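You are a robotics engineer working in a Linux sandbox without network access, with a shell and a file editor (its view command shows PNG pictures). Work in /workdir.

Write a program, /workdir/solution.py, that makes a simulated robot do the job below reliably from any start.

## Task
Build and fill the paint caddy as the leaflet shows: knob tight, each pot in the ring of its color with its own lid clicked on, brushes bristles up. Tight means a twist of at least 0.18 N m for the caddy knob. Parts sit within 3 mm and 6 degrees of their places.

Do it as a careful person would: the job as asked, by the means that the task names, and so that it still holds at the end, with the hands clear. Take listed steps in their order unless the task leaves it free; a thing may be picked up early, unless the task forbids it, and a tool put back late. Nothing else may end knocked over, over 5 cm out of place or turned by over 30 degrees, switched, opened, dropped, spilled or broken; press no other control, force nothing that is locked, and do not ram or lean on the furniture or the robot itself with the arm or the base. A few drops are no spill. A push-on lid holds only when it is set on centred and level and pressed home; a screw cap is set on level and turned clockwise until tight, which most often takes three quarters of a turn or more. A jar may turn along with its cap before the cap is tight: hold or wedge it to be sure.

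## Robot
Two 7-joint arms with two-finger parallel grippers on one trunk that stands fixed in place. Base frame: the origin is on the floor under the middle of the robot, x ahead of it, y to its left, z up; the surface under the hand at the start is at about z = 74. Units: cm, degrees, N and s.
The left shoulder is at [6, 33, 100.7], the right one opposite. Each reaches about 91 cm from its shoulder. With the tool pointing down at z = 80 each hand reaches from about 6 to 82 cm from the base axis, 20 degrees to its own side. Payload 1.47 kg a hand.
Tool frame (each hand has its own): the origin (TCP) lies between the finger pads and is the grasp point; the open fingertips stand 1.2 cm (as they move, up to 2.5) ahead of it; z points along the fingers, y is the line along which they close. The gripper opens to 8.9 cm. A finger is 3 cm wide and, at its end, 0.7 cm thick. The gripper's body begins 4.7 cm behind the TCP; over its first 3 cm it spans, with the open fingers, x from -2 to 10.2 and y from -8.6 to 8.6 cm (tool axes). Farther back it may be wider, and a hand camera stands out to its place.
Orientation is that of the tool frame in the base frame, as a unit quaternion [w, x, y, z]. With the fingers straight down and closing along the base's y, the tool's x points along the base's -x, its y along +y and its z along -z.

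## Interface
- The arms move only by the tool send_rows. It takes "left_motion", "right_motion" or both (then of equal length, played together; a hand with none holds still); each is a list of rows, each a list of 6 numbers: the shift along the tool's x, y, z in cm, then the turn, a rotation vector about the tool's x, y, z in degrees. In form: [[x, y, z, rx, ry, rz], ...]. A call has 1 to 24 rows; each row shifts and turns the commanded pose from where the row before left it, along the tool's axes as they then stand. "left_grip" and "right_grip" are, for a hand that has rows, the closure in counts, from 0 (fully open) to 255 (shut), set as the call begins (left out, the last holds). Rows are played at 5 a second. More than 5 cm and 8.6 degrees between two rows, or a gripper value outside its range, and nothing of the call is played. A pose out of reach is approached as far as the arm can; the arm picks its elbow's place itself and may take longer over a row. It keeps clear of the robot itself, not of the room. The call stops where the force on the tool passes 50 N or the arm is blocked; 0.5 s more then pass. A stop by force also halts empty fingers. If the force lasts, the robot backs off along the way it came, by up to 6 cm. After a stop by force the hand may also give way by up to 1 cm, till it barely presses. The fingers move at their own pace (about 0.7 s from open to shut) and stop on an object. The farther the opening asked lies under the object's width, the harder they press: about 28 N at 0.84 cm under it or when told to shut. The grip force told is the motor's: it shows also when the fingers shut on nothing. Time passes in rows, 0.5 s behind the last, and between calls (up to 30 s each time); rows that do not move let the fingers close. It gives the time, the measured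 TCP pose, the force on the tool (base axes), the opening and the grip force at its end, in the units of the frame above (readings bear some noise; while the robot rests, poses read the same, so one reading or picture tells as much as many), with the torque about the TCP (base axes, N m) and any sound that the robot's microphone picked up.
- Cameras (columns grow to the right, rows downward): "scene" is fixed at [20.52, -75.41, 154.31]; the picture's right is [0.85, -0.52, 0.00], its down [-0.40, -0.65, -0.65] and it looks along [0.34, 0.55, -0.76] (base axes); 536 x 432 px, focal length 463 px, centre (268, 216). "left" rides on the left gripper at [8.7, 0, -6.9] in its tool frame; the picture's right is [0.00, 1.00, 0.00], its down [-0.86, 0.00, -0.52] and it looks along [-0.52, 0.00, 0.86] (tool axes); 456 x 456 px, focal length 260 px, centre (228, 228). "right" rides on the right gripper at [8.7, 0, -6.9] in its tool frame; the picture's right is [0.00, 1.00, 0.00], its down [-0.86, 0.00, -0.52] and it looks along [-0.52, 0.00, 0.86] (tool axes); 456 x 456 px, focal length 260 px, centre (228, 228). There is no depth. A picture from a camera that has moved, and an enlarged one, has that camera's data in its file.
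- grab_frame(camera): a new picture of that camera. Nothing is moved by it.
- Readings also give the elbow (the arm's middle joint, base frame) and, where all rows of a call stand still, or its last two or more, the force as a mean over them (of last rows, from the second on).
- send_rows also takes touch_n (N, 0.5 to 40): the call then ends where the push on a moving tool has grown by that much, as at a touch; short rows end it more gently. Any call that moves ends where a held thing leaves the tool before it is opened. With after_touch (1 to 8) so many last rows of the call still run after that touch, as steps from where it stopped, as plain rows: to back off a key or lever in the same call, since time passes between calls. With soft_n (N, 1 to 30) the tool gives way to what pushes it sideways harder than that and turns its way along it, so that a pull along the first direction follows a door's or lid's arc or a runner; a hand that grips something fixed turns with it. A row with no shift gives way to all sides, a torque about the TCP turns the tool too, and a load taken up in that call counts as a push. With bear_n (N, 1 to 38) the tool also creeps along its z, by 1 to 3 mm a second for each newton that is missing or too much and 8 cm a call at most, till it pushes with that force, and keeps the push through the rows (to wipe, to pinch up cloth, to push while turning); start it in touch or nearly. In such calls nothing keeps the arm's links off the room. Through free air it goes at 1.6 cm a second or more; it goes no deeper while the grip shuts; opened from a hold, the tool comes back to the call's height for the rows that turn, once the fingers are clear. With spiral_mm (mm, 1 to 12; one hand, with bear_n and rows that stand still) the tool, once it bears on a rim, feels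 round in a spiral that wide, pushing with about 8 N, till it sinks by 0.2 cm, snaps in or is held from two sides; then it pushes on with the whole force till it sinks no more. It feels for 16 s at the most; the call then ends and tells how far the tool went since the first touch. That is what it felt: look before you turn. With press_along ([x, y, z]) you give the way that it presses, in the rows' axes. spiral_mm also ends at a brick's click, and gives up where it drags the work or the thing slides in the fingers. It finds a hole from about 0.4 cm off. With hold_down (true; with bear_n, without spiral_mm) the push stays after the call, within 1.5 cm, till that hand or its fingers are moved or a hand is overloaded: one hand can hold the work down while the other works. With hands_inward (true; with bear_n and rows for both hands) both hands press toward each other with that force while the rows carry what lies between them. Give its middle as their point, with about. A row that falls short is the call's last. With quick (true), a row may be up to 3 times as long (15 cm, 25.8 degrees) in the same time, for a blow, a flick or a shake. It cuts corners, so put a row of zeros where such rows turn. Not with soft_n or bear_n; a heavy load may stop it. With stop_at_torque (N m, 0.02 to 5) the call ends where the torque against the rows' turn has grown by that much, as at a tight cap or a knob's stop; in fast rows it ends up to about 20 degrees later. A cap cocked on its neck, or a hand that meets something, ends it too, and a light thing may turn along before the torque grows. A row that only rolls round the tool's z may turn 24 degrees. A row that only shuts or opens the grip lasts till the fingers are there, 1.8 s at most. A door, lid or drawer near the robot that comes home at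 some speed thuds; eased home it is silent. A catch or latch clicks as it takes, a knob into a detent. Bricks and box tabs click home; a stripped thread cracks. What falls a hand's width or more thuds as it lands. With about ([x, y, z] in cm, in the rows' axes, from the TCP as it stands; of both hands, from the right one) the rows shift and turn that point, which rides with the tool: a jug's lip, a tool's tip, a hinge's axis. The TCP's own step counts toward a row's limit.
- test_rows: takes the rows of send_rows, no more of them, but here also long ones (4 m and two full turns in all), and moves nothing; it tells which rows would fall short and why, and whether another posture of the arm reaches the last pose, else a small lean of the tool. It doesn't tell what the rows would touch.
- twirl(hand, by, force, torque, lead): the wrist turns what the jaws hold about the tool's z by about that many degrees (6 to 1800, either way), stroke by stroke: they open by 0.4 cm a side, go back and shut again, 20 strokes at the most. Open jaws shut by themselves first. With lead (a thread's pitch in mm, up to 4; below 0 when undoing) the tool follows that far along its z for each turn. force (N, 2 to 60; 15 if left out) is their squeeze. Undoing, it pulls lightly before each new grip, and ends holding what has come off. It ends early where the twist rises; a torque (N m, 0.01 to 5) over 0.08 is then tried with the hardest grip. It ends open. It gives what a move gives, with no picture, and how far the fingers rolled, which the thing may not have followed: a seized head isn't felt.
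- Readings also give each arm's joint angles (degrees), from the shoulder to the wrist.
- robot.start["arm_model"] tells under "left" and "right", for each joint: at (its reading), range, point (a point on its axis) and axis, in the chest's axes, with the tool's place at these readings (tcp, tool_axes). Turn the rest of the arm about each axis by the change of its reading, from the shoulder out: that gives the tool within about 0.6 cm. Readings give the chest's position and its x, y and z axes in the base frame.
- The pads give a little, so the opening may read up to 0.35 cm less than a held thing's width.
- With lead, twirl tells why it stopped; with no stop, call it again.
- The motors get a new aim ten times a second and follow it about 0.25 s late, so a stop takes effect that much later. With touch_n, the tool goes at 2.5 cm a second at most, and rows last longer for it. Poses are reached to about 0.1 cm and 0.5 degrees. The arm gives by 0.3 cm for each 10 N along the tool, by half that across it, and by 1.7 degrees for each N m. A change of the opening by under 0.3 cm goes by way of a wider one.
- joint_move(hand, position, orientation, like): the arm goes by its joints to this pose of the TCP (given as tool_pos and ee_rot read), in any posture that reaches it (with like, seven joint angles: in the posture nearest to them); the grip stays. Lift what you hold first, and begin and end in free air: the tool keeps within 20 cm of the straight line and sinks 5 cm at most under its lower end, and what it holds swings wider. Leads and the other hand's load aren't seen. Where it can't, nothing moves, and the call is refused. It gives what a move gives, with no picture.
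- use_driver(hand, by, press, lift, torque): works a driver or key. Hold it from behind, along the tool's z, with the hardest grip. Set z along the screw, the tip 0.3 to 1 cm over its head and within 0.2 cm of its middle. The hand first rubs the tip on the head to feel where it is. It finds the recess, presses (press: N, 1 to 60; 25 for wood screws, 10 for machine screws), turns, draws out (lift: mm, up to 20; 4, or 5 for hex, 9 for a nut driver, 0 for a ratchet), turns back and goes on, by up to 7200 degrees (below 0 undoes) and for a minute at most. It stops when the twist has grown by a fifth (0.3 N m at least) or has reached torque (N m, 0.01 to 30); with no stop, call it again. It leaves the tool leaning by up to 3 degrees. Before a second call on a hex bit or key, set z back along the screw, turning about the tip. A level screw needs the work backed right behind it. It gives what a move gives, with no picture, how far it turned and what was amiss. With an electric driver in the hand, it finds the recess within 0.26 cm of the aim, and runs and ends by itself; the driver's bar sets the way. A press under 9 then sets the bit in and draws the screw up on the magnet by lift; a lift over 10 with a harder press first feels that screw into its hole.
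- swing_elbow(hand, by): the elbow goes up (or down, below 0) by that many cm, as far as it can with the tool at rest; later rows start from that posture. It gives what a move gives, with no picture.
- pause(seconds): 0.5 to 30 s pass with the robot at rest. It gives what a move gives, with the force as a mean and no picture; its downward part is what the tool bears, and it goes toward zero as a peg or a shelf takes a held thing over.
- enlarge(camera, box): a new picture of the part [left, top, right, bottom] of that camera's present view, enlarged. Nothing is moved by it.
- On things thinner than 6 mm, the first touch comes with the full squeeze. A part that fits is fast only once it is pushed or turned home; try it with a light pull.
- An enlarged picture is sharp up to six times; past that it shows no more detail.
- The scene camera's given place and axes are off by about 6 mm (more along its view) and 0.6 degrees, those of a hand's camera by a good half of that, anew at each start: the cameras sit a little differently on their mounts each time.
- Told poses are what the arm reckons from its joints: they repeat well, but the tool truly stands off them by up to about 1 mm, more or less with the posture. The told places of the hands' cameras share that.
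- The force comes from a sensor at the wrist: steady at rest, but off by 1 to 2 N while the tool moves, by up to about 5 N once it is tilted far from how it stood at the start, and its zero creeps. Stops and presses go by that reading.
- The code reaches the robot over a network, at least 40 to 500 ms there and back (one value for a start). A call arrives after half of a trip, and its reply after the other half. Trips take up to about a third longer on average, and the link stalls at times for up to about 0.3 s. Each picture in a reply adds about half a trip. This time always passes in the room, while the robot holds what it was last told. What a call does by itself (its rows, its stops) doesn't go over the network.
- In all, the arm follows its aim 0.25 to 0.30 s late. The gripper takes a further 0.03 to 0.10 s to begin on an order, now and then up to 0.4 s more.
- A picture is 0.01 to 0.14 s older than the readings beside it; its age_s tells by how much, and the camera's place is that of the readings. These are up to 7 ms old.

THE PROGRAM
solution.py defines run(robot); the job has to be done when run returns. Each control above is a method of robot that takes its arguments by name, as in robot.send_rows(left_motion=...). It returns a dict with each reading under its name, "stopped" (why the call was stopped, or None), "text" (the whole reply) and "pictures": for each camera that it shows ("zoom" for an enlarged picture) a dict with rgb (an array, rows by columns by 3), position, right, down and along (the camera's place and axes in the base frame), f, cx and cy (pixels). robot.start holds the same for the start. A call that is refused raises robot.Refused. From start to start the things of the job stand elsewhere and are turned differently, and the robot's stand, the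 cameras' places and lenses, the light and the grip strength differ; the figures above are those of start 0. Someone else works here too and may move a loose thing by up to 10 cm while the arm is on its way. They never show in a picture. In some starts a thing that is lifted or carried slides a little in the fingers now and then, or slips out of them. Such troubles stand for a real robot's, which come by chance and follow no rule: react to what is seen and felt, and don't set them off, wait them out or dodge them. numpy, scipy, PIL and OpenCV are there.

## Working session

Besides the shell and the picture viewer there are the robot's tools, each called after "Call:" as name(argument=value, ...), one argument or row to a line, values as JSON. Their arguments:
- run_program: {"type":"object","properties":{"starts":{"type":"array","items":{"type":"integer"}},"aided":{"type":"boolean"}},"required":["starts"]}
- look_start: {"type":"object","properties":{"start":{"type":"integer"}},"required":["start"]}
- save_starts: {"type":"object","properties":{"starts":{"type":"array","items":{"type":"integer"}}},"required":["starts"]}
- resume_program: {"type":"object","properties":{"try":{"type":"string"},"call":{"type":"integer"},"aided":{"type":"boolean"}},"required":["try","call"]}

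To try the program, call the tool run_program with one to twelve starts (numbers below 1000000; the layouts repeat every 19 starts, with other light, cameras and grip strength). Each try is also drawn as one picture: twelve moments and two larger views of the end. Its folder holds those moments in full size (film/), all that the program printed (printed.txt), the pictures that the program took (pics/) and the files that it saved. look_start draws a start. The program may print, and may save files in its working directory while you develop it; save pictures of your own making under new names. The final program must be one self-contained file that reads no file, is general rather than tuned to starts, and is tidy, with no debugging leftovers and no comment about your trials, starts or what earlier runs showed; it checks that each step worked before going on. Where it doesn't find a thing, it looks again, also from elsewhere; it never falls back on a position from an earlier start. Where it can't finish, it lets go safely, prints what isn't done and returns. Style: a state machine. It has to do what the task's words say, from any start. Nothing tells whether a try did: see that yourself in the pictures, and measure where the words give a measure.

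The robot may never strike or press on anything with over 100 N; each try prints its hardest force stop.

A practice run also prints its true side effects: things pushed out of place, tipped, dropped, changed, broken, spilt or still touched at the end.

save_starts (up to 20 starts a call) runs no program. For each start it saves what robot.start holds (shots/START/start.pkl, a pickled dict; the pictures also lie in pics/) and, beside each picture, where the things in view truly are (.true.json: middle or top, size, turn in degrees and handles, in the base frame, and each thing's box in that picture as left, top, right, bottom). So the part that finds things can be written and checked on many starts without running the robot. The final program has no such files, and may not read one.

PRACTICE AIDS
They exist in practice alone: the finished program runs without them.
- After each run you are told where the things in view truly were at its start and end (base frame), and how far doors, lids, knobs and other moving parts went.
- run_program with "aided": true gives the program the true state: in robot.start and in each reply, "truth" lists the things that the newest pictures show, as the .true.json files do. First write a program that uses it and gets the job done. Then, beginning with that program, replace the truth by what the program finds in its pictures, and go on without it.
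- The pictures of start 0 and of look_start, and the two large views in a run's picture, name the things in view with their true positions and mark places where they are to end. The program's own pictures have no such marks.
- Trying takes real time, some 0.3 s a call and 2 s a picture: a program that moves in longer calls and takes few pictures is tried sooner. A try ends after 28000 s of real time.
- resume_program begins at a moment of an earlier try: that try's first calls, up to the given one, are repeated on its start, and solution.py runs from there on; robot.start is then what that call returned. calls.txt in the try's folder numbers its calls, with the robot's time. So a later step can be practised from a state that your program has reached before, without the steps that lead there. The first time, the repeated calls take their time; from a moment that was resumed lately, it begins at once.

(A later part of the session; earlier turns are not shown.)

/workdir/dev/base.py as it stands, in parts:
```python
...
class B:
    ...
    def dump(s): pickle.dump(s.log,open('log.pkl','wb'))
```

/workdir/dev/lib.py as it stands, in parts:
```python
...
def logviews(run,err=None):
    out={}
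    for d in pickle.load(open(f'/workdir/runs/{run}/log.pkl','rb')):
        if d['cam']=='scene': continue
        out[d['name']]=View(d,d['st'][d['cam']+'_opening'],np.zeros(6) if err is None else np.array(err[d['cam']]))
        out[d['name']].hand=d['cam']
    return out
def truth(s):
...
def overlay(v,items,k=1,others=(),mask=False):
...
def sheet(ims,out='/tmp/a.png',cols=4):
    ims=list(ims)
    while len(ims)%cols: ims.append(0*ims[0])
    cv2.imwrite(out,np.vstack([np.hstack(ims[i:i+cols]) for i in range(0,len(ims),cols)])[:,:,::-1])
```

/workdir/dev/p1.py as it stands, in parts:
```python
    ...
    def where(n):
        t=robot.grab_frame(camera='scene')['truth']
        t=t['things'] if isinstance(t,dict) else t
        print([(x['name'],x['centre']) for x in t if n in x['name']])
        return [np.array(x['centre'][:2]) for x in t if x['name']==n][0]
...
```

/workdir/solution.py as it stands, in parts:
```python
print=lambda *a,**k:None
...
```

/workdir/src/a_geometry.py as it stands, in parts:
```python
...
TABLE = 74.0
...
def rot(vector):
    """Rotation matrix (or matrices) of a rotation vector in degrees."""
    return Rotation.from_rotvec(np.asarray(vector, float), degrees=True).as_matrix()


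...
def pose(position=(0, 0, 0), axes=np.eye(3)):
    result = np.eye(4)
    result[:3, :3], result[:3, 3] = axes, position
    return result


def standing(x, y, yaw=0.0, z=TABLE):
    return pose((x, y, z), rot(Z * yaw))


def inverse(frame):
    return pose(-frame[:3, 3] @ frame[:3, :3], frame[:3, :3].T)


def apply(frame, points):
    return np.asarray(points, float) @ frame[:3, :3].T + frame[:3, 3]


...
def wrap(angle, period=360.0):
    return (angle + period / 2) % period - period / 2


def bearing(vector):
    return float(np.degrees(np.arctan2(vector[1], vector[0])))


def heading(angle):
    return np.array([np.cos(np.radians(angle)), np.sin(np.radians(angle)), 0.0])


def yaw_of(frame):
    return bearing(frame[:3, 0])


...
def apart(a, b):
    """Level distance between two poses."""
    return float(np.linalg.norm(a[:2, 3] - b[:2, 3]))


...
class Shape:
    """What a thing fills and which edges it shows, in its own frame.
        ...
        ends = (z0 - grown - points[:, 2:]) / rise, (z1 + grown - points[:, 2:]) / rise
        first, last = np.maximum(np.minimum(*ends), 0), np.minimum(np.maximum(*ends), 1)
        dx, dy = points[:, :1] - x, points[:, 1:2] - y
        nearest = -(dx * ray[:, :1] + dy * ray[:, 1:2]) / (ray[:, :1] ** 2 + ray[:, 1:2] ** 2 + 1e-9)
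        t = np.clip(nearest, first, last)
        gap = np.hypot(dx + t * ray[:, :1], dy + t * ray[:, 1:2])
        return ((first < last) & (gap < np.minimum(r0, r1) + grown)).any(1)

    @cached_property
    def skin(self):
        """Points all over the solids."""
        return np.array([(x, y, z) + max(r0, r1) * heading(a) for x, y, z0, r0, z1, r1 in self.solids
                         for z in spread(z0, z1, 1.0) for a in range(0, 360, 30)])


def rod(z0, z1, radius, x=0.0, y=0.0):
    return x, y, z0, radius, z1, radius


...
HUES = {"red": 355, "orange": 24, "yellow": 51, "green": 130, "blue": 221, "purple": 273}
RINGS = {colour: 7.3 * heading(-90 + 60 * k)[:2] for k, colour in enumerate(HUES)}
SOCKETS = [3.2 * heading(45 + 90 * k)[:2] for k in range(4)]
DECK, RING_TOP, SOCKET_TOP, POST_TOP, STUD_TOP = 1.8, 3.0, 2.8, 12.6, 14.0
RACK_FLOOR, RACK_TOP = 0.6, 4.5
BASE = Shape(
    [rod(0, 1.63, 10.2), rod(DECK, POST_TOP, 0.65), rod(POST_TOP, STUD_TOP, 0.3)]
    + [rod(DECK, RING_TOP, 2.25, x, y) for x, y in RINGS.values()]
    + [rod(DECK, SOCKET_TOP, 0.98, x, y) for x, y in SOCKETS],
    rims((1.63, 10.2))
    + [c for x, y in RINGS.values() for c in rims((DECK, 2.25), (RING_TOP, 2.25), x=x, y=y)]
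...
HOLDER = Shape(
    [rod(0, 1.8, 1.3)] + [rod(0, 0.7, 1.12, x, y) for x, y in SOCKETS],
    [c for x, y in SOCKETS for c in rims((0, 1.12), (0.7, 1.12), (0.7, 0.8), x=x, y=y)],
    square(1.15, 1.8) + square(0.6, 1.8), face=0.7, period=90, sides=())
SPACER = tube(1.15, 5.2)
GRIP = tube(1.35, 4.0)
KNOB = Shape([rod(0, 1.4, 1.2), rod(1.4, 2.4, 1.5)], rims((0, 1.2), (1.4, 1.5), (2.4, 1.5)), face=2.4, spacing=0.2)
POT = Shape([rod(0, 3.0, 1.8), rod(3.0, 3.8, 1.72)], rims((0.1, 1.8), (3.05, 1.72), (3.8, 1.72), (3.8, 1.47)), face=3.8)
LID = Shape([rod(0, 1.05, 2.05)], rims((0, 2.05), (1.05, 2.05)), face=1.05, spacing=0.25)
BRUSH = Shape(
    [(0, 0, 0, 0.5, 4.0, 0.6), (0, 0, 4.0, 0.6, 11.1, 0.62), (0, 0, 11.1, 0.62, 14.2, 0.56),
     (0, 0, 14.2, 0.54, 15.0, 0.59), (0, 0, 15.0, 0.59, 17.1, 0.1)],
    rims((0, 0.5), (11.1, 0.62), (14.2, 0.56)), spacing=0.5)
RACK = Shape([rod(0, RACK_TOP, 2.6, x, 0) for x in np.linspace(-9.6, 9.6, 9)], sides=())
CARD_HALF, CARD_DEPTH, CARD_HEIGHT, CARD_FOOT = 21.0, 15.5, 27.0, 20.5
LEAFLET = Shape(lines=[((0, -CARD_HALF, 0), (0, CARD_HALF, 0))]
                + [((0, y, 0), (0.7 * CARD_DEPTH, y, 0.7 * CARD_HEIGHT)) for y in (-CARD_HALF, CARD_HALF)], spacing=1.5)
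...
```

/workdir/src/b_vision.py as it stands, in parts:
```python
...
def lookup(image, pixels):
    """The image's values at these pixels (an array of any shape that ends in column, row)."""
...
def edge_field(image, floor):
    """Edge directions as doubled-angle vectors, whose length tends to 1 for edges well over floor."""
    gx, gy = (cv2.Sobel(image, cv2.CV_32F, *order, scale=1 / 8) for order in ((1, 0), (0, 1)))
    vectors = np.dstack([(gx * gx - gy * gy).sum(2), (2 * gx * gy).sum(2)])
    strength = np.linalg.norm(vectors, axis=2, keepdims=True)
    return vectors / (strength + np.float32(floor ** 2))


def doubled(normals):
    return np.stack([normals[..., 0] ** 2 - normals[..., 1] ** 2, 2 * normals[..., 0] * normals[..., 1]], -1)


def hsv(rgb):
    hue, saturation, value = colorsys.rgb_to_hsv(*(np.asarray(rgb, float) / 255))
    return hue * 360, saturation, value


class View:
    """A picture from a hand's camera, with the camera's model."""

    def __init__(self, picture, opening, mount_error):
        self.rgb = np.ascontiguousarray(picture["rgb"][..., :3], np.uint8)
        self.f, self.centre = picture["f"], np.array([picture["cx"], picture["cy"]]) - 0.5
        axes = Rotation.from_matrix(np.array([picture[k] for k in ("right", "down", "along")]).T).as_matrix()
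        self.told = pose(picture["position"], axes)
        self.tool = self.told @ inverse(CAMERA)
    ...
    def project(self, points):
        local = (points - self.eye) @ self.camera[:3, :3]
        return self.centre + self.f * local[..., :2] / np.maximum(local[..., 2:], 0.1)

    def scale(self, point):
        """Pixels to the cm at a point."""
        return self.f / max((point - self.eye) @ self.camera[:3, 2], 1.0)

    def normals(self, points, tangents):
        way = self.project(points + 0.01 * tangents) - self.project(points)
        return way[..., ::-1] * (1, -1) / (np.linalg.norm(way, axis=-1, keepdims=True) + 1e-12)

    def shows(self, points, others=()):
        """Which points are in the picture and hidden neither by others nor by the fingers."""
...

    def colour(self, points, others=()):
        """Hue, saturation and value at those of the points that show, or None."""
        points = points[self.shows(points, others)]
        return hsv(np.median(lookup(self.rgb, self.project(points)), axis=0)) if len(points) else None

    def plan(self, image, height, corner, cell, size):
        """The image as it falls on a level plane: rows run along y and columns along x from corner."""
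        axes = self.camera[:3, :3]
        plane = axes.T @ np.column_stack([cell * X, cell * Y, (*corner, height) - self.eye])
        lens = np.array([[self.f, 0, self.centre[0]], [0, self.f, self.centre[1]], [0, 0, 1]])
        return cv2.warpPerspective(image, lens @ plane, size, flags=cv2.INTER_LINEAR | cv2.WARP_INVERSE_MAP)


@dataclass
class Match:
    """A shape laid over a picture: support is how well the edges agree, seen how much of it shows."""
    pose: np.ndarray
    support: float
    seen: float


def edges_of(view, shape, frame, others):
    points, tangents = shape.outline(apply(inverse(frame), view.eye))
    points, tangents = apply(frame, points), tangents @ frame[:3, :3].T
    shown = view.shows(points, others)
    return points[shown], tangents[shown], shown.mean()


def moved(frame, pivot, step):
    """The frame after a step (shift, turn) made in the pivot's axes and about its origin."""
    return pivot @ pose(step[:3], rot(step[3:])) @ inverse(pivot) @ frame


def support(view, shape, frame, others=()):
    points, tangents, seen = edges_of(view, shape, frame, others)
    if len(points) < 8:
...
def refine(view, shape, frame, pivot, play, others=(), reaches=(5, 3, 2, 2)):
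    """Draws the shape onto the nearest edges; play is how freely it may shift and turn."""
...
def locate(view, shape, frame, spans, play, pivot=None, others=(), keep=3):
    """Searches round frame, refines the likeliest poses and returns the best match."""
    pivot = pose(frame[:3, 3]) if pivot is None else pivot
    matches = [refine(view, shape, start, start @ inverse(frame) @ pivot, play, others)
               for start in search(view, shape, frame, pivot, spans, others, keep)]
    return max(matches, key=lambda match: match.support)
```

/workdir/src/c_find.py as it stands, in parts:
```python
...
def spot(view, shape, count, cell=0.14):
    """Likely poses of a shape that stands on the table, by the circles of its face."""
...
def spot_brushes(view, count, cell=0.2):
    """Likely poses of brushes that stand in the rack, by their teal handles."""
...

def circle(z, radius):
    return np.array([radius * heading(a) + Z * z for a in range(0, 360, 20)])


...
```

```bash
cd /workdir/src && python3 - <<'E'
s=open('a_geometry.py').read()
s=s.replace('''    @cached_property
    def skin(self):''','''    def distance(self, points):
        """How far the points keep from the solids, each taken down to the table."""
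        x, y, _, r0, top, r1 = self.solids.T
        aside = np.hypot(points[:, :1] - x, points[:, 1:2] - y) - np.maximum(r0, r1)
        above = points[:, 2:] - top
        return np.where((aside > 0) & (above > 0), np.hypot(aside, above), np.maximum(aside, above)).min()

    @cached_property
    def skin(self):''')
s=s.replace('''def rod(z0,''','''class Card(Shape):
    """The leaflet: a card that leans back over its foot plate. The origin is the middle of its lower edge."""
    HALF, DEPTH, HEIGHT, FOOT = 21.0, 15.5, 27.0, 20.5

    def __init__(self):
        sides = [((0, y, 0), (0.7 * self.DEPTH, y, 0.7 * self.HEIGHT)) for y in (-self.HALF, self.HALF)]
        super().__init__(lines=[((0, -self.HALF, 0), (0, self.HALF, 0))] + sides, spacing=1.5)
        self.height, self.radius = self.HEIGHT, np.hypot(self.HALF, self.FOOT)
        self.front = np.array([-self.HEIGHT, 0, self.DEPTH]) / np.hypot(self.HEIGHT, self.DEPTH)

    def gaps(self, points):
        x, y, z = np.moveaxis(points, -1, 0)
        return np.max([points @ self.front, abs(y) - self.HALF, x - self.FOOT, z - self.HEIGHT], axis=0)

    def distance(self, points):
        return self.gaps(points).min()

    def hides(self, points, eye, grown):
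        steps = np.linspace(0, 0.8, 25)[:, None, None]
        return (self.gaps(points + steps * (eye - points)) < grown).any(0)


def rod(z0,''')
i=s.index("CARD_HALF, CARD_DEPTH"); j=s.index("\n\n\n# ----",i)
s=s[:i]+"RACK_HOLE = Shape([rod(0, RACK_TOP, 2.25)])\nLEAFLET = Card()"+s[j:]
open('a_geometry.py','w').write(s)

s=open('b_vision.py').read()
old=s[s.index("def hsv(rgb)"):s.index("class View")]
s=s.replace(old,'''@dataclass
class Tint:
    hue: float
    saturation: float
    value: float

    @classmethod
    def of(cls, rgb):
        hue, saturation, value = colorsys.rgb_to_hsv(*(np.asarray(rgb, float) / 255))
        return cls(hue * 360, saturation, value)

    def near(self, hue, within, least_saturation):
        return abs(wrap(self.hue - hue)) < within and self.saturation > least_saturation

    @property
    def paint(self):
        """The name of the paint that this is, or None."""
        name = min(HUES, key=lambda colour: abs(wrap(self.hue - HUES[colour])))
        return name if self.near(HUES[name], 38 if name == "green" else 22, 0.42 if name == "blue" else 0.3) else None


''')
old=s[s.index("    def colour(self"):s.index("    def plan(self")]
s=s.replace(old,'''    def tint(self, points, others=(), vivid=False):
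        """The median colour at those points that show, or of the most vivid third of them."""
        points = points[self.shows(points, others)]
        if len(points) < 3:
            return Tint(np.nan, np.nan, np.nan)
        colours = lookup(self.rgb, self.project(points)).astype(float)
        if vivid:
            colours = colours[np.argsort(colours.min(1) / (colours.max(1) + 20))[:len(colours) // 3]]
        return Tint.of(np.median(colours, axis=0))

''')
open('b_vision.py','w').write(s)

s=open('c_find.py').read()
s=s[:s.index("def circle(z")]
s+='''def circle(z, *radii):
    return np.array([radius * heading(a) + Z * z for radius in radii for a in range(0, 360, 20)])


class Look:
    """The colours on and round a shape that is laid over a picture."""

    def __init__(self, view, shape, frame, others=()):
        self.view, self.frame, self.others = view, frame, [(shape, frame), *others]
        self.towards = bearing(apply(inverse(frame), view.eye))
        self.ground = view.tint(apply(standing(*frame[:2, 3]), circle(0.1, shape.radius + 1.2)), self.others)

    def at(self, *points, vivid=False):
        return self.view.tint(apply(self.frame, np.vstack(points)), self.others, vivid)

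    def flank(self, z0, z1, radius):
        return np.array([radius * heading(self.towards + a) + Z * z for a in (-30, 0, 30) for z in np.linspace(z0, z1, 5)])

    def brightness(self, tint):
        return tint.value / self.ground.value


def pot_colour(look):
    neck = look.at(circle(3.85, 1.6))
    white = neck.saturation < 0.35 and look.brightness(neck) > 1.05
    return look.at(circle(3.85, 0.5, 0.9), look.flank(0.5, 2.5, 1.85), vivid=True).paint if white else None


def lid_colour(look):
    middle, edge = look.at(circle(1.2, 0.4, 0.9)), look.at(circle(1.2, 1.7))
    even = abs(middle.value - edge.value) < 0.25 * edge.value and abs(middle.saturation - edge.saturation) < 0.2
    return look.at(circle(1.2, 0.9, 1.7), look.flank(0.3, 0.8, 2.1), vivid=True).paint if even else None


def spacer_colour(look):
    top, bore = look.at(circle(5.25, 1.0)), look.at(circle(5.25, 0.35))
    grey = top.saturation < 0.3 and look.brightness(top) > 0.95 and bore.value < 0.55 * top.value
    return "grey" if grey and not look.at(look.flank(1, 4.5, 1.2), vivid=True).near(10, 50, 0.25) else None


def grip_colour(look):
    body = look.at(circle(4.05, 1.1), look.flank(0.6, 3.5, 1.4), vivid=True)
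    dark = look.brightness(body) < 1.05 and look.brightness(look.at(circle(4.05, 0.35))) < 0.45
    return "brown" if dark and body.near(0, 50, 0.08) else None


def knob_colour(look):
    beside = look.at(circle(2.45, 1.8))
    bare = beside.paint != "yellow" and look.brightness(beside) < 1.3
    return "gold" if bare and look.at(circle(2.45, 0.5, 1.1), vivid=True).near(45, 13, 0.4) else None


def holder_colour(look):
    rings = look.at(*(circle(0.75, 0.95) + (x, y, 0) for x, y in SOCKETS))
    return "black" if rings.saturation < 0.4 and look.brightness(rings) < 0.85 else None


def brush_colour(look):
    handle, bristles = look.at(look.flank(6, 10.5, 0.66), vivid=True), look.at(look.flank(14.5, 15.5, 0.62))
    return "teal" if handle.near(190, 18, 0.45) and not bristles.near(190, 18, 0.45) else None


@dataclass(frozen=True, eq=False)
class Kind:
    """A sort of part. It is gripped across width, between the heights low and high."""
    name: str
    shape: Shape
    colour_of: object
    width: float
    low: float
    high: float


POTS = Kind("pot", POT, pot_colour, 3.6, 1.8, 3.0)
LIDS = Kind("lid", LID, lid_colour, 4.1, 0.3, 1.05)
SPACERS = Kind("spacer", SPACER, spacer_colour, 2.3, 3.9, 5.2)
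GRIPS = Kind("carrying grip", GRIP, grip_colour, 2.7, 1.8, 4.0)
KNOBS = Kind("knob", KNOB, knob_colour, 3.0, 1.0, 2.4)
HOLDERS = Kind("brush holder", HOLDER, holder_colour, 2.3, 0.9, 1.8)
BRUSHES = Kind("brush", BRUSH, brush_colour, 1.25, 11.75, 14.2)
KINDS = (POTS, LIDS, HOLDERS, GRIPS, SPACERS, KNOBS, BRUSHES)


@dataclass
class Sighting:
    kind: Kind
    colour: str
    pose: np.ndarray
    weight: float


def sightings(view, kinds, fixtures):
    """The parts of these kinds that stand loose in the picture, clear of the fixtures."""
    found = []
    for kind in kinds:
        shape = kind.shape
        for frame in spot_brushes(view, 6) if kind is BRUSHES else spot(view, shape, 3 if shape.period else 14):
            others = fixtures + [(RACK_HOLE, standing(*frame[:2, 3]))] * (kind is BRUSHES)
            foot = frame[None, :3, 3]
            if any(s.distance(apply(inverse(f), foot)) < 0.5 for s, f in fixtures) or not kind.colour_of(Look(view, shape, frame, others)):
                continue
            match = refine(view, shape, frame, frame, (0.4, 0.4, 0.2, 0, 0, 3 * bool(shape.period)), others, (3, 2))
            look = Look(view, shape, match.pose, others)
            on_table = kind is BRUSHES or look.ground.saturation < 0.33
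            alone = all(apart(match.pose, s.pose) > 1.0 + s.kind.shape.radius for s in found)
            if match.support > 0.6 and match.seen > 0.5 and on_table and alone and kind.colour_of(look):
                weight = (match.support - 0.5) * match.seen * view.scale(frame[:3, 3])
                found.append(Sighting(kind, kind.colour_of(look), pose((*match.pose[:2, 3], frame[2, 3]), match.pose[:3, :3]), weight))
    return found


def ring_agreement(view, frame):
    """The share of the visible ring tops that has the colour that it should have."""
    points = np.vstack([circle(RING_TOP, 2.1) + (x, y, 0) for x, y in RINGS.values()])
    points, hues = apply(frame, points), np.repeat(list(HUES.values()), len(points) // len(RINGS))
    colours = cv2.cvtColor(lookup(view.rgb, view.project(points))[None].astype(np.float32) / 255, cv2.COLOR_RGB2HSV)[0]
    shown = view.shows(points)
    return (shown & (abs(wrap(colours[:, 0] - hues)) < 16) & (colours[:, 1] > 0.3)).sum() / max(shown.sum(), 60)


def find_base(view):
    """The match of the caddy's base anywhere in the picture, or None."""
    for frame in spot(view, BASE, 2, 0.25):
        frame = max((standing(*frame[:2, 3], yaw) for yaw in range(0, 360, 4)), key=lambda f: ring_agreement(view, f))
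        match = locate(view, BASE, frame, (0.6, 0.6, 0, 0, 0, 8), (0.5, 0.5, 0.4, 0.4, 0.4, 3))
        if match.support > 0.5 and ring_agreement(view, match.pose) > 0.45:
            return match
    return None


def find_leaflet(views, base):
    """The leaflet's pose, from its lower and side edges in several pictures."""
    places = np.array(list(itertools.product(np.arange(6, 36, 0.6), np.arange(-24, 24, 0.8), [0]))) + (*base[:2, 3], TABLE)
    yaws = np.arange(-24, 25, 2)
    scores = np.zeros((len(yaws), len(places)))
    for view in views:
        edges = cv2.GaussianBlur(edge_field(view.soft, 2 * view.floor) * view.free[..., None], (0, 0), 2.0)
        for row, yaw in zip(scores, yaws):
            points, tangents = LEAFLET.points[::2] @ rot(Z * yaw).T, LEAFLET.tangents[::2] @ rot(Z * yaw).T
            points = places[:, None] + points
            row += (lookup(edges, view.project(points)) * doubled(view.normals(points, tangents))).sum((1, 2))
    row, column = np.unravel_index(scores.argmax(), scores.shape)
    return standing(*places[column, :2], yaws[row])
'''
open('c_find.py','w').write(s)
E
cd .. && cat > /tmp/t4.py <<'E'
exec(open('/workdir/dev/lib.py').read())
runs=sorted(glob.glob('/workdir/runs/01[01]_start*'))
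ims=[];L={}
for r in runs:
    t0=time.time()
    s=int(r.split('start')[1]); D=logviews(os.path.basename(r)); T=truth(s)
    vs=[v for n,v in D.items() if n[-1] in 'ab']
    bs=[m for m in map(find_base,vs) if m]; b=max(bs,key=lambda m:m.support*m.seen)
    t1=time.time()
    base=standing(*b.pose[:2,3],yaw_of(b.pose))
    lf=find_leaflet([v for n,v in D.items() if n[-2:] in('1a','1b','2a','2b')],base); t2=time.time()
    print(s,'base',len(bs),'err',np.array([apart(m.pose,T['caddy base']) for m in bs]).max().round(2),np.array([abs(wrap(yaw_of(m.pose)-yaw_of(T['caddy base']))) for m in bs]).max().round(1),'leaflet',lf[:2,3]-base[:2,3],round(yaw_of(lf)))
    S=[x for v in vs for x in sightings(v,KINDS,[(BASE,base),(LEAFLET,lf)])]
    cl=[]
    for x in sorted(S,key=lambda x:-x.weight):
        for c in cl:
            if c[0].kind is x.kind and c[0].colour==x.colour and apart(c[0].pose,x.pose)<2: c.append(x);break
        else: cl.append([x])
    from collections import Counter
    cnt=Counter((c[0].kind.name,c[0].colour) for c in cl)
    odd={k:[(len(c),round(sum(x.weight for x in c),1),c[0].pose[:2,3].round(0).tolist()) for c in cl if (c[0].kind.name,c[0].colour)==k] for k,n in cnt.items() if n!=(4 if k[0]=='brush' else 1)}
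    print('   n',len(cl),'odd',odd,'singles',[(c[0].kind.name,c[0].colour) for c in cl if len(c)==1],'t',round(t1-t0),round(t2-t1),round(time.time()-t2))
    L[s]=dict(base=base,leaflet=lf,parts=[(c[0].kind.name,c[0].colour,c[0].pose) for c in cl])
    v=D['right2']; ims.append(overlay(v,[(LEAFLET,lf),(BASE,base)]+[(c[0].kind.shape,c[0].pose,c[0].colour[:3]+c[0].kind.name[0]) for c in cl]))
pickle.dump(L,open('/workdir/dev/layouts.pkl','wb'))
sheet(ims)
E
python3 /tmp/t4.py
```

```text
0 base 6 err 0.62 0.8 leaflet [19.2  3.2] 2
   n 19 odd {('brush', 'teal'): [(2, np.float64(5.4), [68.0, -31.0]), (2, np.float64(3.6), [68.0, -42.0]), (2, np.float64(3.0), [68.0, -37.0])]} singles [('lid', 'yellow'), ('pot', 'orange'), ('lid', 'blue')] t 1 3 4
1 base 6 err 0.89 3.5 leaflet [22.8 -1.6] -6
   n 17 odd {('brush', 'teal'): [(2, np.float64(3.3), [66.0, -35.0])]} singles [] t 1 2 3
2 base 5 err 0.75 3.6 leaflet [22.2  4. ] -4
   n 20 odd {('spacer', 'grey'): [(4, np.float64(14.6), [59.0, 23.0]), (1, np.float64(1.7), [72.0, 18.0])], ('brush', 'teal'): [(2, np.float64(3.7), [71.0, -30.0]), (2, np.float64(3.8), [71.0, -41.0]), (2, np.float64(3.1), [71.0, -35.0])]} singles [('lid', 'red'), ('lid', 'blue'), ('spacer', 'grey')] t 1 2 4
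3 base 6 err 1.04 6.6 leaflet [22.2 -9.6] -8
   n 18 odd {('brush', 'teal'): [(2, np.float64(4.6), [72.0, -39.0]), (1, np.float64(1.4), [71.0, -44.0])]} singles [('lid', 'orange'), ('spacer', 'grey'), ('brush', 'teal')] t 1 2 4
10 base 6 err 0.33 0.8 leaflet [20.4 12.8] -6
   n 18 odd {('lid', 'orange'): [(6, np.float64(24.9), [71.0, -26.0]), (1, np.float64(2.0), [41.0, 36.0])], ('lid', 'red'): [(2, np.float64(8.4), [36.0, -31.0]), (1, np.float64(2.9), [45.0, 7.0])], ('brush', 'teal'): [(1, np.float64(2.8), [62.0, -26.0]), (3, np.float64(5.6), [62.0, -31.0])]} singles [('lid', 'purple'), ('lid', 'red'), ('brush', 'teal'), ('lid', 'orange'), ('spacer', 'grey')] t 1 3 5
11 base 7 err 0.51 3.3 leaflet [23.4 -3.2] 10
   n 21 odd {('lid', 'orange'): [(2, np.float64(7.7), [74.0, -44.0]), (1, np.float64(2.0), [78.0, -9.0])]} singles [('lid', 'purple'), ('spacer', 'grey'), ('lid', 'orange'), ('brush', 'teal'), ('brush', 'teal'), ('brush', 'teal'), ('brush', 'teal')] t 1 2 5
13 base 5 err 1.41 4.3 leaflet [24.6 -3.2] 14
   n 22 odd {('lid', 'yellow'): [(4, np.float64(18.0), [52.0, -31.0]), (1, np.float64(2.3), [57.0, 37.0])], ('knob', 'gold'): [(4, np.float64(16.1), [79.0, 21.0]), (1, np.float64(1.2), [58.0, 36.0])]} singles [('brush', 'teal'), ('brush', 'teal'), ('lid', 'yellow'), ('brush holder', 'black'), ('knob', 'gold')] t 1 2 5
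14 base 8 err 1.11 0.5 leaflet [16.8  3.2] 0
   n 21 odd {('lid', 'yellow'): [(6, np.float64(27.6), [59.0, -29.0]), (1, np.float64(2.5), [46.0, 14.0])]} singles [('pot', 'green'), ('brush', 'teal'), ('lid', 'yellow'), ('brush', 'teal')] t 1 2 5
15 base 7 err 1.0 0.2 leaflet [19.8 -0.8] 0
   n 21 odd {('lid', 'orange'): [(3, np.float64(15.1), [85.0, -37.0]), (1, np.float64(1.3), [68.0, 8.0])], ('lid', 'red'): [(2, np.float64(8.9), [44.0, -31.0]), (1, np.float64(2.2), [60.0, 19.0])], ('brush', 'teal'): [(1, np.float64(1.8), [72.0, -29.0]), (1, np.float64(1.8), [73.0, -35.0]), (1, np.float64(1.6), [70.0, -24.0])]} singles [('pot', 'yellow'), ('lid', 'blue'), ('lid', 'red'), ('brush', 'teal'), ('brush', 'teal'), ('brush', 'teal'), ('lid', 'orange')] t 1 2 6
17 base 5 err 0.72 0.5 leaflet [18.  -0.8] 2
   n 20 odd {} singles [('lid', 'purple'), ('carrying grip', 'brown'), ('brush', 'teal')] t 1 2 6
4 base 6 err 0.74 0.6 leaflet [20.4 -7.2] 0
   n 21 odd {('lid', 'yellow'): [(4, np.float64(15.9), [45.0, -29.0]), (1, np.float64(1.6), [63.0, 19.0])]} singles [('carrying grip', 'brown'), ('pot', 'green'), ('lid', 'yellow')] t 1 2 6
5 base 6 err 1.32 4.9 leaflet [15.  -5.6] -4
   n 19 odd {} singles [('carrying grip', 'brown'), ('pot', 'orange'), ('brush', 'teal')] t 1 2 6
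6 base 5 err 0.62 0.8 leaflet [16.2 -6.4] 2
   n 20 odd {('lid', 'orange'): [(3, np.float64(12.0), [75.0, -43.0]), (2, np.float64(2.9), [57.0, 25.0])], ('brush', 'teal'): [(2, np.float64(4.9), [63.0, -44.0]), (3, np.float64(4.3), [64.0, -32.0]), (2, np.float64(1.9), [64.0, -27.0])]} singles [('lid', 'yellow'), ('lid', 'red'), ('brush holder', 'black'), ('spacer', 'grey')] t 1 2 5
7 base 7 err 1.01 10.4 leaflet [19.2  4.8] 2
   n 20 odd {} singles [('pot', 'orange'), ('pot', 'blue'), ('pot', 'purple')] t 1 2 5
8 base 6 err 0.48 0.1 leaflet [19.8  4. ] -4
   n 22 odd {('lid', 'yellow'): [(5, np.float64(23.7), [66.0, -39.0]), (1, np.float64(0.7), [57.0, -67.0])], ('knob', 'gold'): [(5, np.float64(18.0), [73.0, 19.0]), (1, np.float64(1.3), [61.0, 19.0])]} singles [('lid', 'orange'), ('lid', 'green'), ('brush holder', 'black'), ('knob', 'gold'), ('lid', 'yellow')] t 1 3 6
9 base 7 err 0.93 0.5 leaflet [20.4 -4.8] -2
   n 20 odd {('lid', 'orange'): [(4, np.float64(16.3), [47.0, -26.0]), (1, np.float64(1.0), [48.0, 31.0])], ('brush', 'teal'): [(1, np.float64(1.9), [59.0, -30.0]), (1, np.float64(1.5), [60.0, -35.0]), (2, np.float64(2.1), [58.0, -25.0])]} singles [('brush', 'teal'), ('brush', 'teal'), ('pot', 'blue'), ('lid', 'orange')] t 1 2 6
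```

```bash
cd /workdir && ls -la . src dev && cat src/a_geometry.py
```

```text
.:
total 40
drwxr-xr-x  8 agent agent 4096 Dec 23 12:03 .
drwxr-xr-x 22 root  root  4096 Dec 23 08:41 ..
drwxr-xr-x  2 agent agent 4096 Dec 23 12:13 dev
drwxr-xr-x  2 agent agent 4096 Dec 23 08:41 pics
drwxr-xr-x 26 agent agent 4096 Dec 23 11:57 runs
drwxr-xr-x 21 agent agent 4096 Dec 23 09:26 shots
-rw-r--r--  1 agent agent 4357 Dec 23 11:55 solution.py
drwxr-xr-x  2 agent agent 4096 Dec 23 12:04 src
drwxr-xr-x  3 agent agent 4096 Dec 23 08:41 start0

dev:
total 128
drwxr-xr-x 2 agent agent  4096 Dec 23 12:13 .
drwxr-xr-x 8 agent agent  4096 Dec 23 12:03 ..
-rw-r--r-- 1 agent agent  3570 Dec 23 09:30 base.py
-rw-r--r-- 1 agent agent   977 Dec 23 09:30 e1.py
-rw-r--r-- 1 agent agent  2383 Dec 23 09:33 e2.py
-rw-r--r-- 1 agent agent  2269 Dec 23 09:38 e3.py
-rw-r--r-- 1 agent agent  1626 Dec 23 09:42 e4.py
-rw-r--r-- 1 agent agent 58587 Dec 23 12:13 layouts.pkl
-rw-r--r-- 1 agent agent  1860 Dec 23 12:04 lib.py
-rw-r--r-- 1 agent agent  1664 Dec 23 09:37 m1.py
-rw-r--r-- 1 agent agent  2954 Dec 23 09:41 m2.py
-rw-r--r-- 1 agent agent  2716 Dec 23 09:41 m3.py
-rw-r--r-- 1 agent agent  4322 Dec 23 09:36 meas.py
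-rw-r--r-- 1 agent agent   685 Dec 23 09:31 mont.py
-rw-r--r-- 1 agent agent  1673 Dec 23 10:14 p0.py
-rw-r--r-- 1 agent agent  2755 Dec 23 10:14 p1.py
-rw-r--r-- 1 agent agent   762 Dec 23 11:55 s1.py

src:
total 44
drwxr-xr-x 2 agent agent  4096 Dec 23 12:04 .
drwxr-xr-x 8 agent agent  4096 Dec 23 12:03 ..
-rw-r--r-- 1 agent agent 12267 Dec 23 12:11 a_geometry.py
-rw-r--r-- 1 agent agent 10668 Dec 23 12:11 b_vision.py
-rw-r--r-- 1 agent agent  9754 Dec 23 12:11 c_find.py
"""Builds and fills the paint caddy with two arms, guided by the hand cameras.

Lengths are in cm and angles in degrees. A pose is a 4 x 4 matrix in the robot's base frame; the
origin of a part is the middle of its underside and its z is its axis.
"""
import colorsys
import itertools
from dataclasses import dataclass, field
from functools import cached_property, lru_cache

import cv2
import numpy as np
from scipy.ndimage import maximum_filter
from scipy.optimize import least_squares
from scipy.spatial.transform import Rotation

TABLE = 74.0
X, Y, Z = np.eye(3)


# --------------------------------------------------------------------------------------- poses

def rot(vector):
    """Rotation matrix (or matrices) of a rotation vector in degrees."""
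    return Rotation.from_rotvec(np.asarray(vector, float), degrees=True).as_matrix()


def turn_of(matrix):
    return Rotation.from_matrix(matrix[:3, :3]).as_rotvec(degrees=True)


def pose(position=(0, 0, 0), axes=np.eye(3)):
    result = np.eye(4)
    result[:3, :3], result[:3, 3] = axes, position
    return result


def standing(x, y, yaw=0.0, z=TABLE):
    return pose((x, y, z), rot(Z * yaw))


def inverse(frame):
    return pose(-frame[:3, 3] @ frame[:3, :3], frame[:3, :3].T)


def apply(frame, points):
    return np.asarray(points, float) @ frame[:3, :3].T + frame[:3, 3]


def shifted(frame, shift):
    return pose(frame[:3, 3] + shift, frame[:3, :3])


def wrap(angle, period=360.0):
    return (angle + period / 2) % period - period / 2


def bearing(vector):
    return float(np.degrees(np.arctan2(vector[1], vector[0])))


def heading(angle):
    return np.array([np.cos(np.radians(angle)), np.sin(np.radians(angle)), 0.0])


def yaw_of(frame):
    return bearing(frame[:3, 0])


def tilt_of(frame):
    return float(np.degrees(np.arccos(np.clip(frame[2, 2], -1, 1))))


def apart(a, b):
    """Level distance between two poses."""
    return float(np.linalg.norm(a[:2, 3] - b[:2, 3]))


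def attitude(yaw, lean=0.0):
    """Tool axes: fingers down, camera towards yaw, fingers swung towards the camera's side by lean."""
    return rot(Z * yaw) @ rot(-Y * lean) @ np.diag([1.0, -1.0, -1.0])


def spread(low, high, step):
    """Evenly spaced values that cover low to high, at most step apart."""
    return np.linspace(low, high, int(np.ceil((high - low) / step - 1e-9)) + 1)


# -------------------------------------------------------------------------------------- shapes

class Shape:
    """What a thing fills and which edges it shows, in its own frame.

    solids: upright cones (x, y, foot z, foot radius, top z, top radius).
    circles: level edges (x, y, z, radius). lines: straight edges (start, end).
    face: height of the circles by which the thing is spotted from above.
    period: the least turn about its axis that leaves it as it was, 0 for a round thing.
    """

    def __init__(self, solids=(), circles=(), lines=(), face=None, period=0, spacing=0.3, sides=None):
        self.solids = np.array(solids, float).reshape(-1, 6)
        self.sides = self.solids if sides is None else np.array(sides, float).reshape(-1, 6)
        self.face, self.period, self.spacing = face, period, spacing
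        points, tangents = [np.zeros((0, 3))], [np.zeros((0, 3))]
        for x, y, z, radius in circles:
            count = int(np.clip(2 * np.pi * radius / spacing, 20, 120))
            out = np.array([heading(a) for a in np.arange(count) * 360 / count])
            points.append((x, y, z) + radius * out)
            tangents.append(np.cross(Z, out))
        for start, end in np.array(lines, float).reshape(-1, 2, 3):
            points.append(self.along(start, end))
            tangents.append(np.tile((end - start) / np.linalg.norm(end - start), (len(points[-1]), 1)))
        self.points, self.tangents = np.vstack(points), np.vstack(tangents)
        self.height = self.solids[:, 4].max(initial=0)
        self.radius = (np.hypot(*self.solids[:, :2].T) + self.solids[:, [3, 5]].max(1)).max(initial=0)

    def along(self, start, end):
        count = max(2, int(np.linalg.norm(end - start) / self.spacing))
        return start + np.outer((np.arange(count) + 0.5) / count, end - start)

    def outline(self, eye):
        """Points and tangents of the edges and flanks that show from eye."""
        points, tangents = [self.points], [self.tangents]
        for x, y, z0, r0, z1, r1 in self.sides:
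            towards = eye[:2] - (x, y)
            distance = np.linalg.norm(towards)
            if distance > 1.5 * max(r0, r1):
                swing = np.degrees(np.arccos(max(r0, r1) / distance))
                for side in (heading(bearing(towards) + swing), heading(bearing(towards) - swing)):
                    start, end = (x, y, z0) + r0 * side, (x, y, z1) + r1 * side
                    points.append(self.along(start, end))
                    tangents.append(np.tile((end - start) / np.linalg.norm(end - start), (len(points[-1]), 1)))
        points, tangents = np.vstack(points), np.vstack(tangents)
        shown = ~self.hides(points, eye, -0.04)
        return points[shown], tangents[shown]

    def hides(self, points, eye, grown):
        """Which points lie behind the solids, grown by so much, as seen from eye."""
        x, y, z0, r0, z1, r1 = self.solids.T
        ray = eye - points
        rise = np.where(abs(ray[:, 2:]) < 1e-6, 1e-6, ray[:, 2:])
        ends = (z0 - grown - points[:, 2:]) / rise, (z1 + grown - points[:, 2:]) / rise
        first, last = np.maximum(np.minimum(*ends), 0), np.minimum(np.maximum(*ends), 1)
        dx, dy = points[:, :1] - x, points[:, 1:2] - y
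        nearest = -(dx * ray[:, :1] + dy * ray[:, 1:2]) / (ray[:, :1] ** 2 + ray[:, 1:2] ** 2 + 1e-9)
        t = np.clip(nearest, first, last)
        gap = np.hypot(dx + t * ray[:, :1], dy + t * ray[:, 1:2])
        return ((first < last) & (gap < np.minimum(r0, r1) + grown)).any(1)

    def distance(self, points):
        """How far the points keep from the solids, each taken down to the table."""
        x, y, _, r0, top, r1 = self.solids.T
        aside = np.hypot(points[:, :1] - x, points[:, 1:2] - y) - np.maximum(r0, r1)
        above = points[:, 2:] - top
        return np.where((aside > 0) & (above > 0), np.hypot(aside, above), np.maximum(aside, above)).min()

    @cached_property
    def skin(self):
        """Points all over the solids."""
        return np.array([(x, y, z) + max(r0, r1) * heading(a) for x, y, z0, r0, z1, r1 in self.solids
                         for z in spread(z0, z1, 1.0) for a in range(0, 360, 30)])


class Card(Shape):
    """The leaflet: a card that leans back over its foot plate. The origin is the middle of its lower edge."""
    HALF, DEPTH, HEIGHT, FOOT = 21.0, 15.5, 27.0, 20.5

    def __init__(self):
        sides = [((0, y, 0), (0.7 * self.DEPTH, y, 0.7 * self.HEIGHT)) for y in (-self.HALF, self.HALF)]
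        super().__init__(lines=[((0, -self.HALF, 0), (0, self.HALF, 0))] + sides, spacing=1.5)
        self.height, self.radius = self.HEIGHT, np.hypot(self.HALF, self.FOOT)
        self.front = np.array([-self.HEIGHT, 0, self.DEPTH]) / np.hypot(self.HEIGHT, self.DEPTH)

    def gaps(self, points):
        x, y, z = np.moveaxis(points, -1, 0)
        return np.max([points @ self.front, abs(y) - self.HALF, x - self.FOOT, z - self.HEIGHT], axis=0)

    def distance(self, points):
        return self.gaps(points).min()

    def hides(self, points, eye, grown):
        steps = np.linspace(0, 0.8, 25)[:, None, None]
        return (self.gaps(points + steps * (eye - points)) < grown).any(0)


def rod(z0, z1, radius, x=0.0, y=0.0):
    return x, y, z0, radius, z1, radius


def rims(*pairs, x=0.0, y=0.0):
    return [(x, y, z, radius) for z, radius in pairs]


def square(half, z):
    corners = [np.sqrt(2) * half * heading(45 + 90 * k) + Z * z for k in range(5)]
    return list(zip(corners, corners[1:]))


def tube(radius, height):
    return Shape([rod(0, height, radius)], rims((0, radius), (height, radius), (height, 0.8)), face=height)


HUES = {"red": 355, "orange": 24, "yellow": 51, "green": 130, "blue": 221, "purple": 273}
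RINGS = {colour: 7.3 * heading(-90 + 60 * k)[:2] for k, colour in enumerate(HUES)}
SOCKETS = [3.2 * heading(45 + 90 * k)[:2] for k in range(4)]
DECK, RING_TOP, SOCKET_TOP, POST_TOP, STUD_TOP = 1.8, 3.0, 2.8, 12.6, 14.0
RACK_FLOOR, RACK_TOP = 0.6, 4.5

BASE = Shape(
    [rod(0, 1.63, 10.2), rod(DECK, POST_TOP, 0.65), rod(POST_TOP, STUD_TOP, 0.3)]
    + [rod(DECK, RING_TOP, 2.25, x, y) for x, y in RINGS.values()]
    + [rod(DECK, SOCKET_TOP, 0.98, x, y) for x, y in SOCKETS],
    rims((1.63, 10.2))
    + [c for x, y in RINGS.values() for c in rims((DECK, 2.25), (RING_TOP, 2.25), x=x, y=y)]
    + [c for x, y in SOCKETS for c in rims((DECK, 0.98), (SOCKET_TOP, 0.98), x=x, y=y)],
    face=1.63, period=360, spacing=0.4, sides=())
HOLDER = Shape(
    [rod(0, 1.8, 1.3)] + [rod(0, 0.7, 1.12, x, y) for x, y in SOCKETS],
    [c for x, y in SOCKETS for c in rims((0, 1.12), (0.7, 1.12), (0.7, 0.8), x=x, y=y)],
    square(1.15, 1.8) + square(0.6, 1.8), face=0.7, period=90, sides=())
SPACER = tube(1.15, 5.2)
GRIP = tube(1.35, 4.0)
KNOB = Shape([rod(0, 1.4, 1.2), rod(1.4, 2.4, 1.5)], rims((0, 1.2), (1.4, 1.5), (2.4, 1.5)), face=2.4, spacing=0.2)
POT = Shape([rod(0, 3.0, 1.8), rod(3.0, 3.8, 1.72)], rims((0.1, 1.8), (3.05, 1.72), (3.8, 1.72), (3.8, 1.47)), face=3.8)
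LID = Shape([rod(0, 1.05, 2.05)], rims((0, 2.05), (1.05, 2.05)), face=1.05, spacing=0.25)
BRUSH = Shape(
    [(0, 0, 0, 0.5, 4.0, 0.6), (0, 0, 4.0, 0.6, 11.1, 0.62), (0, 0, 11.1, 0.62, 14.2, 0.56),
     (0, 0, 14.2, 0.54, 15.0, 0.59), (0, 0, 15.0, 0.59, 17.1, 0.1)],
    rims((0, 0.5), (11.1, 0.62), (14.2, 0.56)), spacing=0.5)
RACK = Shape([rod(0, RACK_TOP, 2.6, x, 0) for x in np.linspace(-9.6, 9.6, 9)], sides=())
RACK_HOLE = Shape([rod(0, RACK_TOP, 2.25)])
LEAFLET = Card()


# ------------------------------------------------------------------------------------- gripper

FULL_OPENING = 8.89
PALM = 10                       # the blocks before this one are the fingers
CAMERA = pose((8.7, 0, -6.9), rot(-Y * 31.2) @ rot(Z * 90))


def fingertip(opening):
    """How far the fingertips stand ahead of the tool's origin."""
    return np.sqrt(5.5 ** 2 - (opening / 2 - 0.9) ** 2) - 3.0


def gripper_blocks(opening):
    """The hand as convex blocks, each given by the corners of its two end faces (tool axes)."""
    half, tip = opening / 2, fingertip(opening)

    def level(x0, x1, y0, y1, z):
        return [(x0, y0, z), (x1, y0, z), (x1, y1, z), (x0, y1, z)]

    def span(x, y0, y1, z):
        return level(-x, x, half + y0, half + y1, tip + z)

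    finger = np.array([(span(1.5, 0, 0.7, 0), span(1.5, 0, 0.7, -0.8)),
                       (span(1.5, 0, 1.3, -0.8), span(1.5, 0, 1.3, -3.9)),
                       (span(1.4, 0.3, 1.7, -3.9), span(1.4, 0.3, 3.5, -5.5)),
                       (span(1.4, 0.3, 3.5, -5.5), span(0.9, 0.3, 5.05, -6.7)),
                       (span(0.7, 2.0, 5.05, -6.7), span(0.7, 2.0, 4.6, -9.0))])
    body = np.array([(level(-2.4, 2.4, -5, 5, -4.7), level(-3.7, 3.7, -5, 5, -15.5)),
                     (level(-4.2, 4.2, -5.2, 5.2, -15.5), level(-4.8, 4.8, -5.2, 5.2, -24.7)),
                     (level(-5.5, -3, -1.7, 1.7, -8.1), level(-5.5, -3, -1.7, 1.7, -12)),
                     (level(3.2, 4.2, -0.6, 0.6, -11.4), level(8, 9, -0.6, 0.6, -8.4)),
                     (level(7.5, 11.3, -1.4, 1.4, -6.5), level(7.5, 11.3, -1.4, 1.4, -10.2))])
    return np.concatenate([finger, finger * (1, -1, 1), body])


@lru_cache(maxsize=None)
def gripper_skin(opening):
    """Points all over the hand, closer together near the fingertips."""
    points = []
    for front, back in gripper_blocks(opening):
        step = 0.7 if front[0, 2] > -4.5 else 1.2 if front[0, 2] > -15 else 2.5
        for t in spread(0, 1, step / np.linalg.norm(front - back, axis=1).max()):
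            a, b, _, d = front + t * (back - front)
            for u, v in itertools.product(spread(0, 1, step / np.linalg.norm(b - a)),
                                          spread(0, 1, step / np.linalg.norm(d - a))):
                if t == 0 or u in (0, 1) or v in (0, 1):
                    points.append(a + u * (b - a) + v * (d - a))
    return np.array(points)
```

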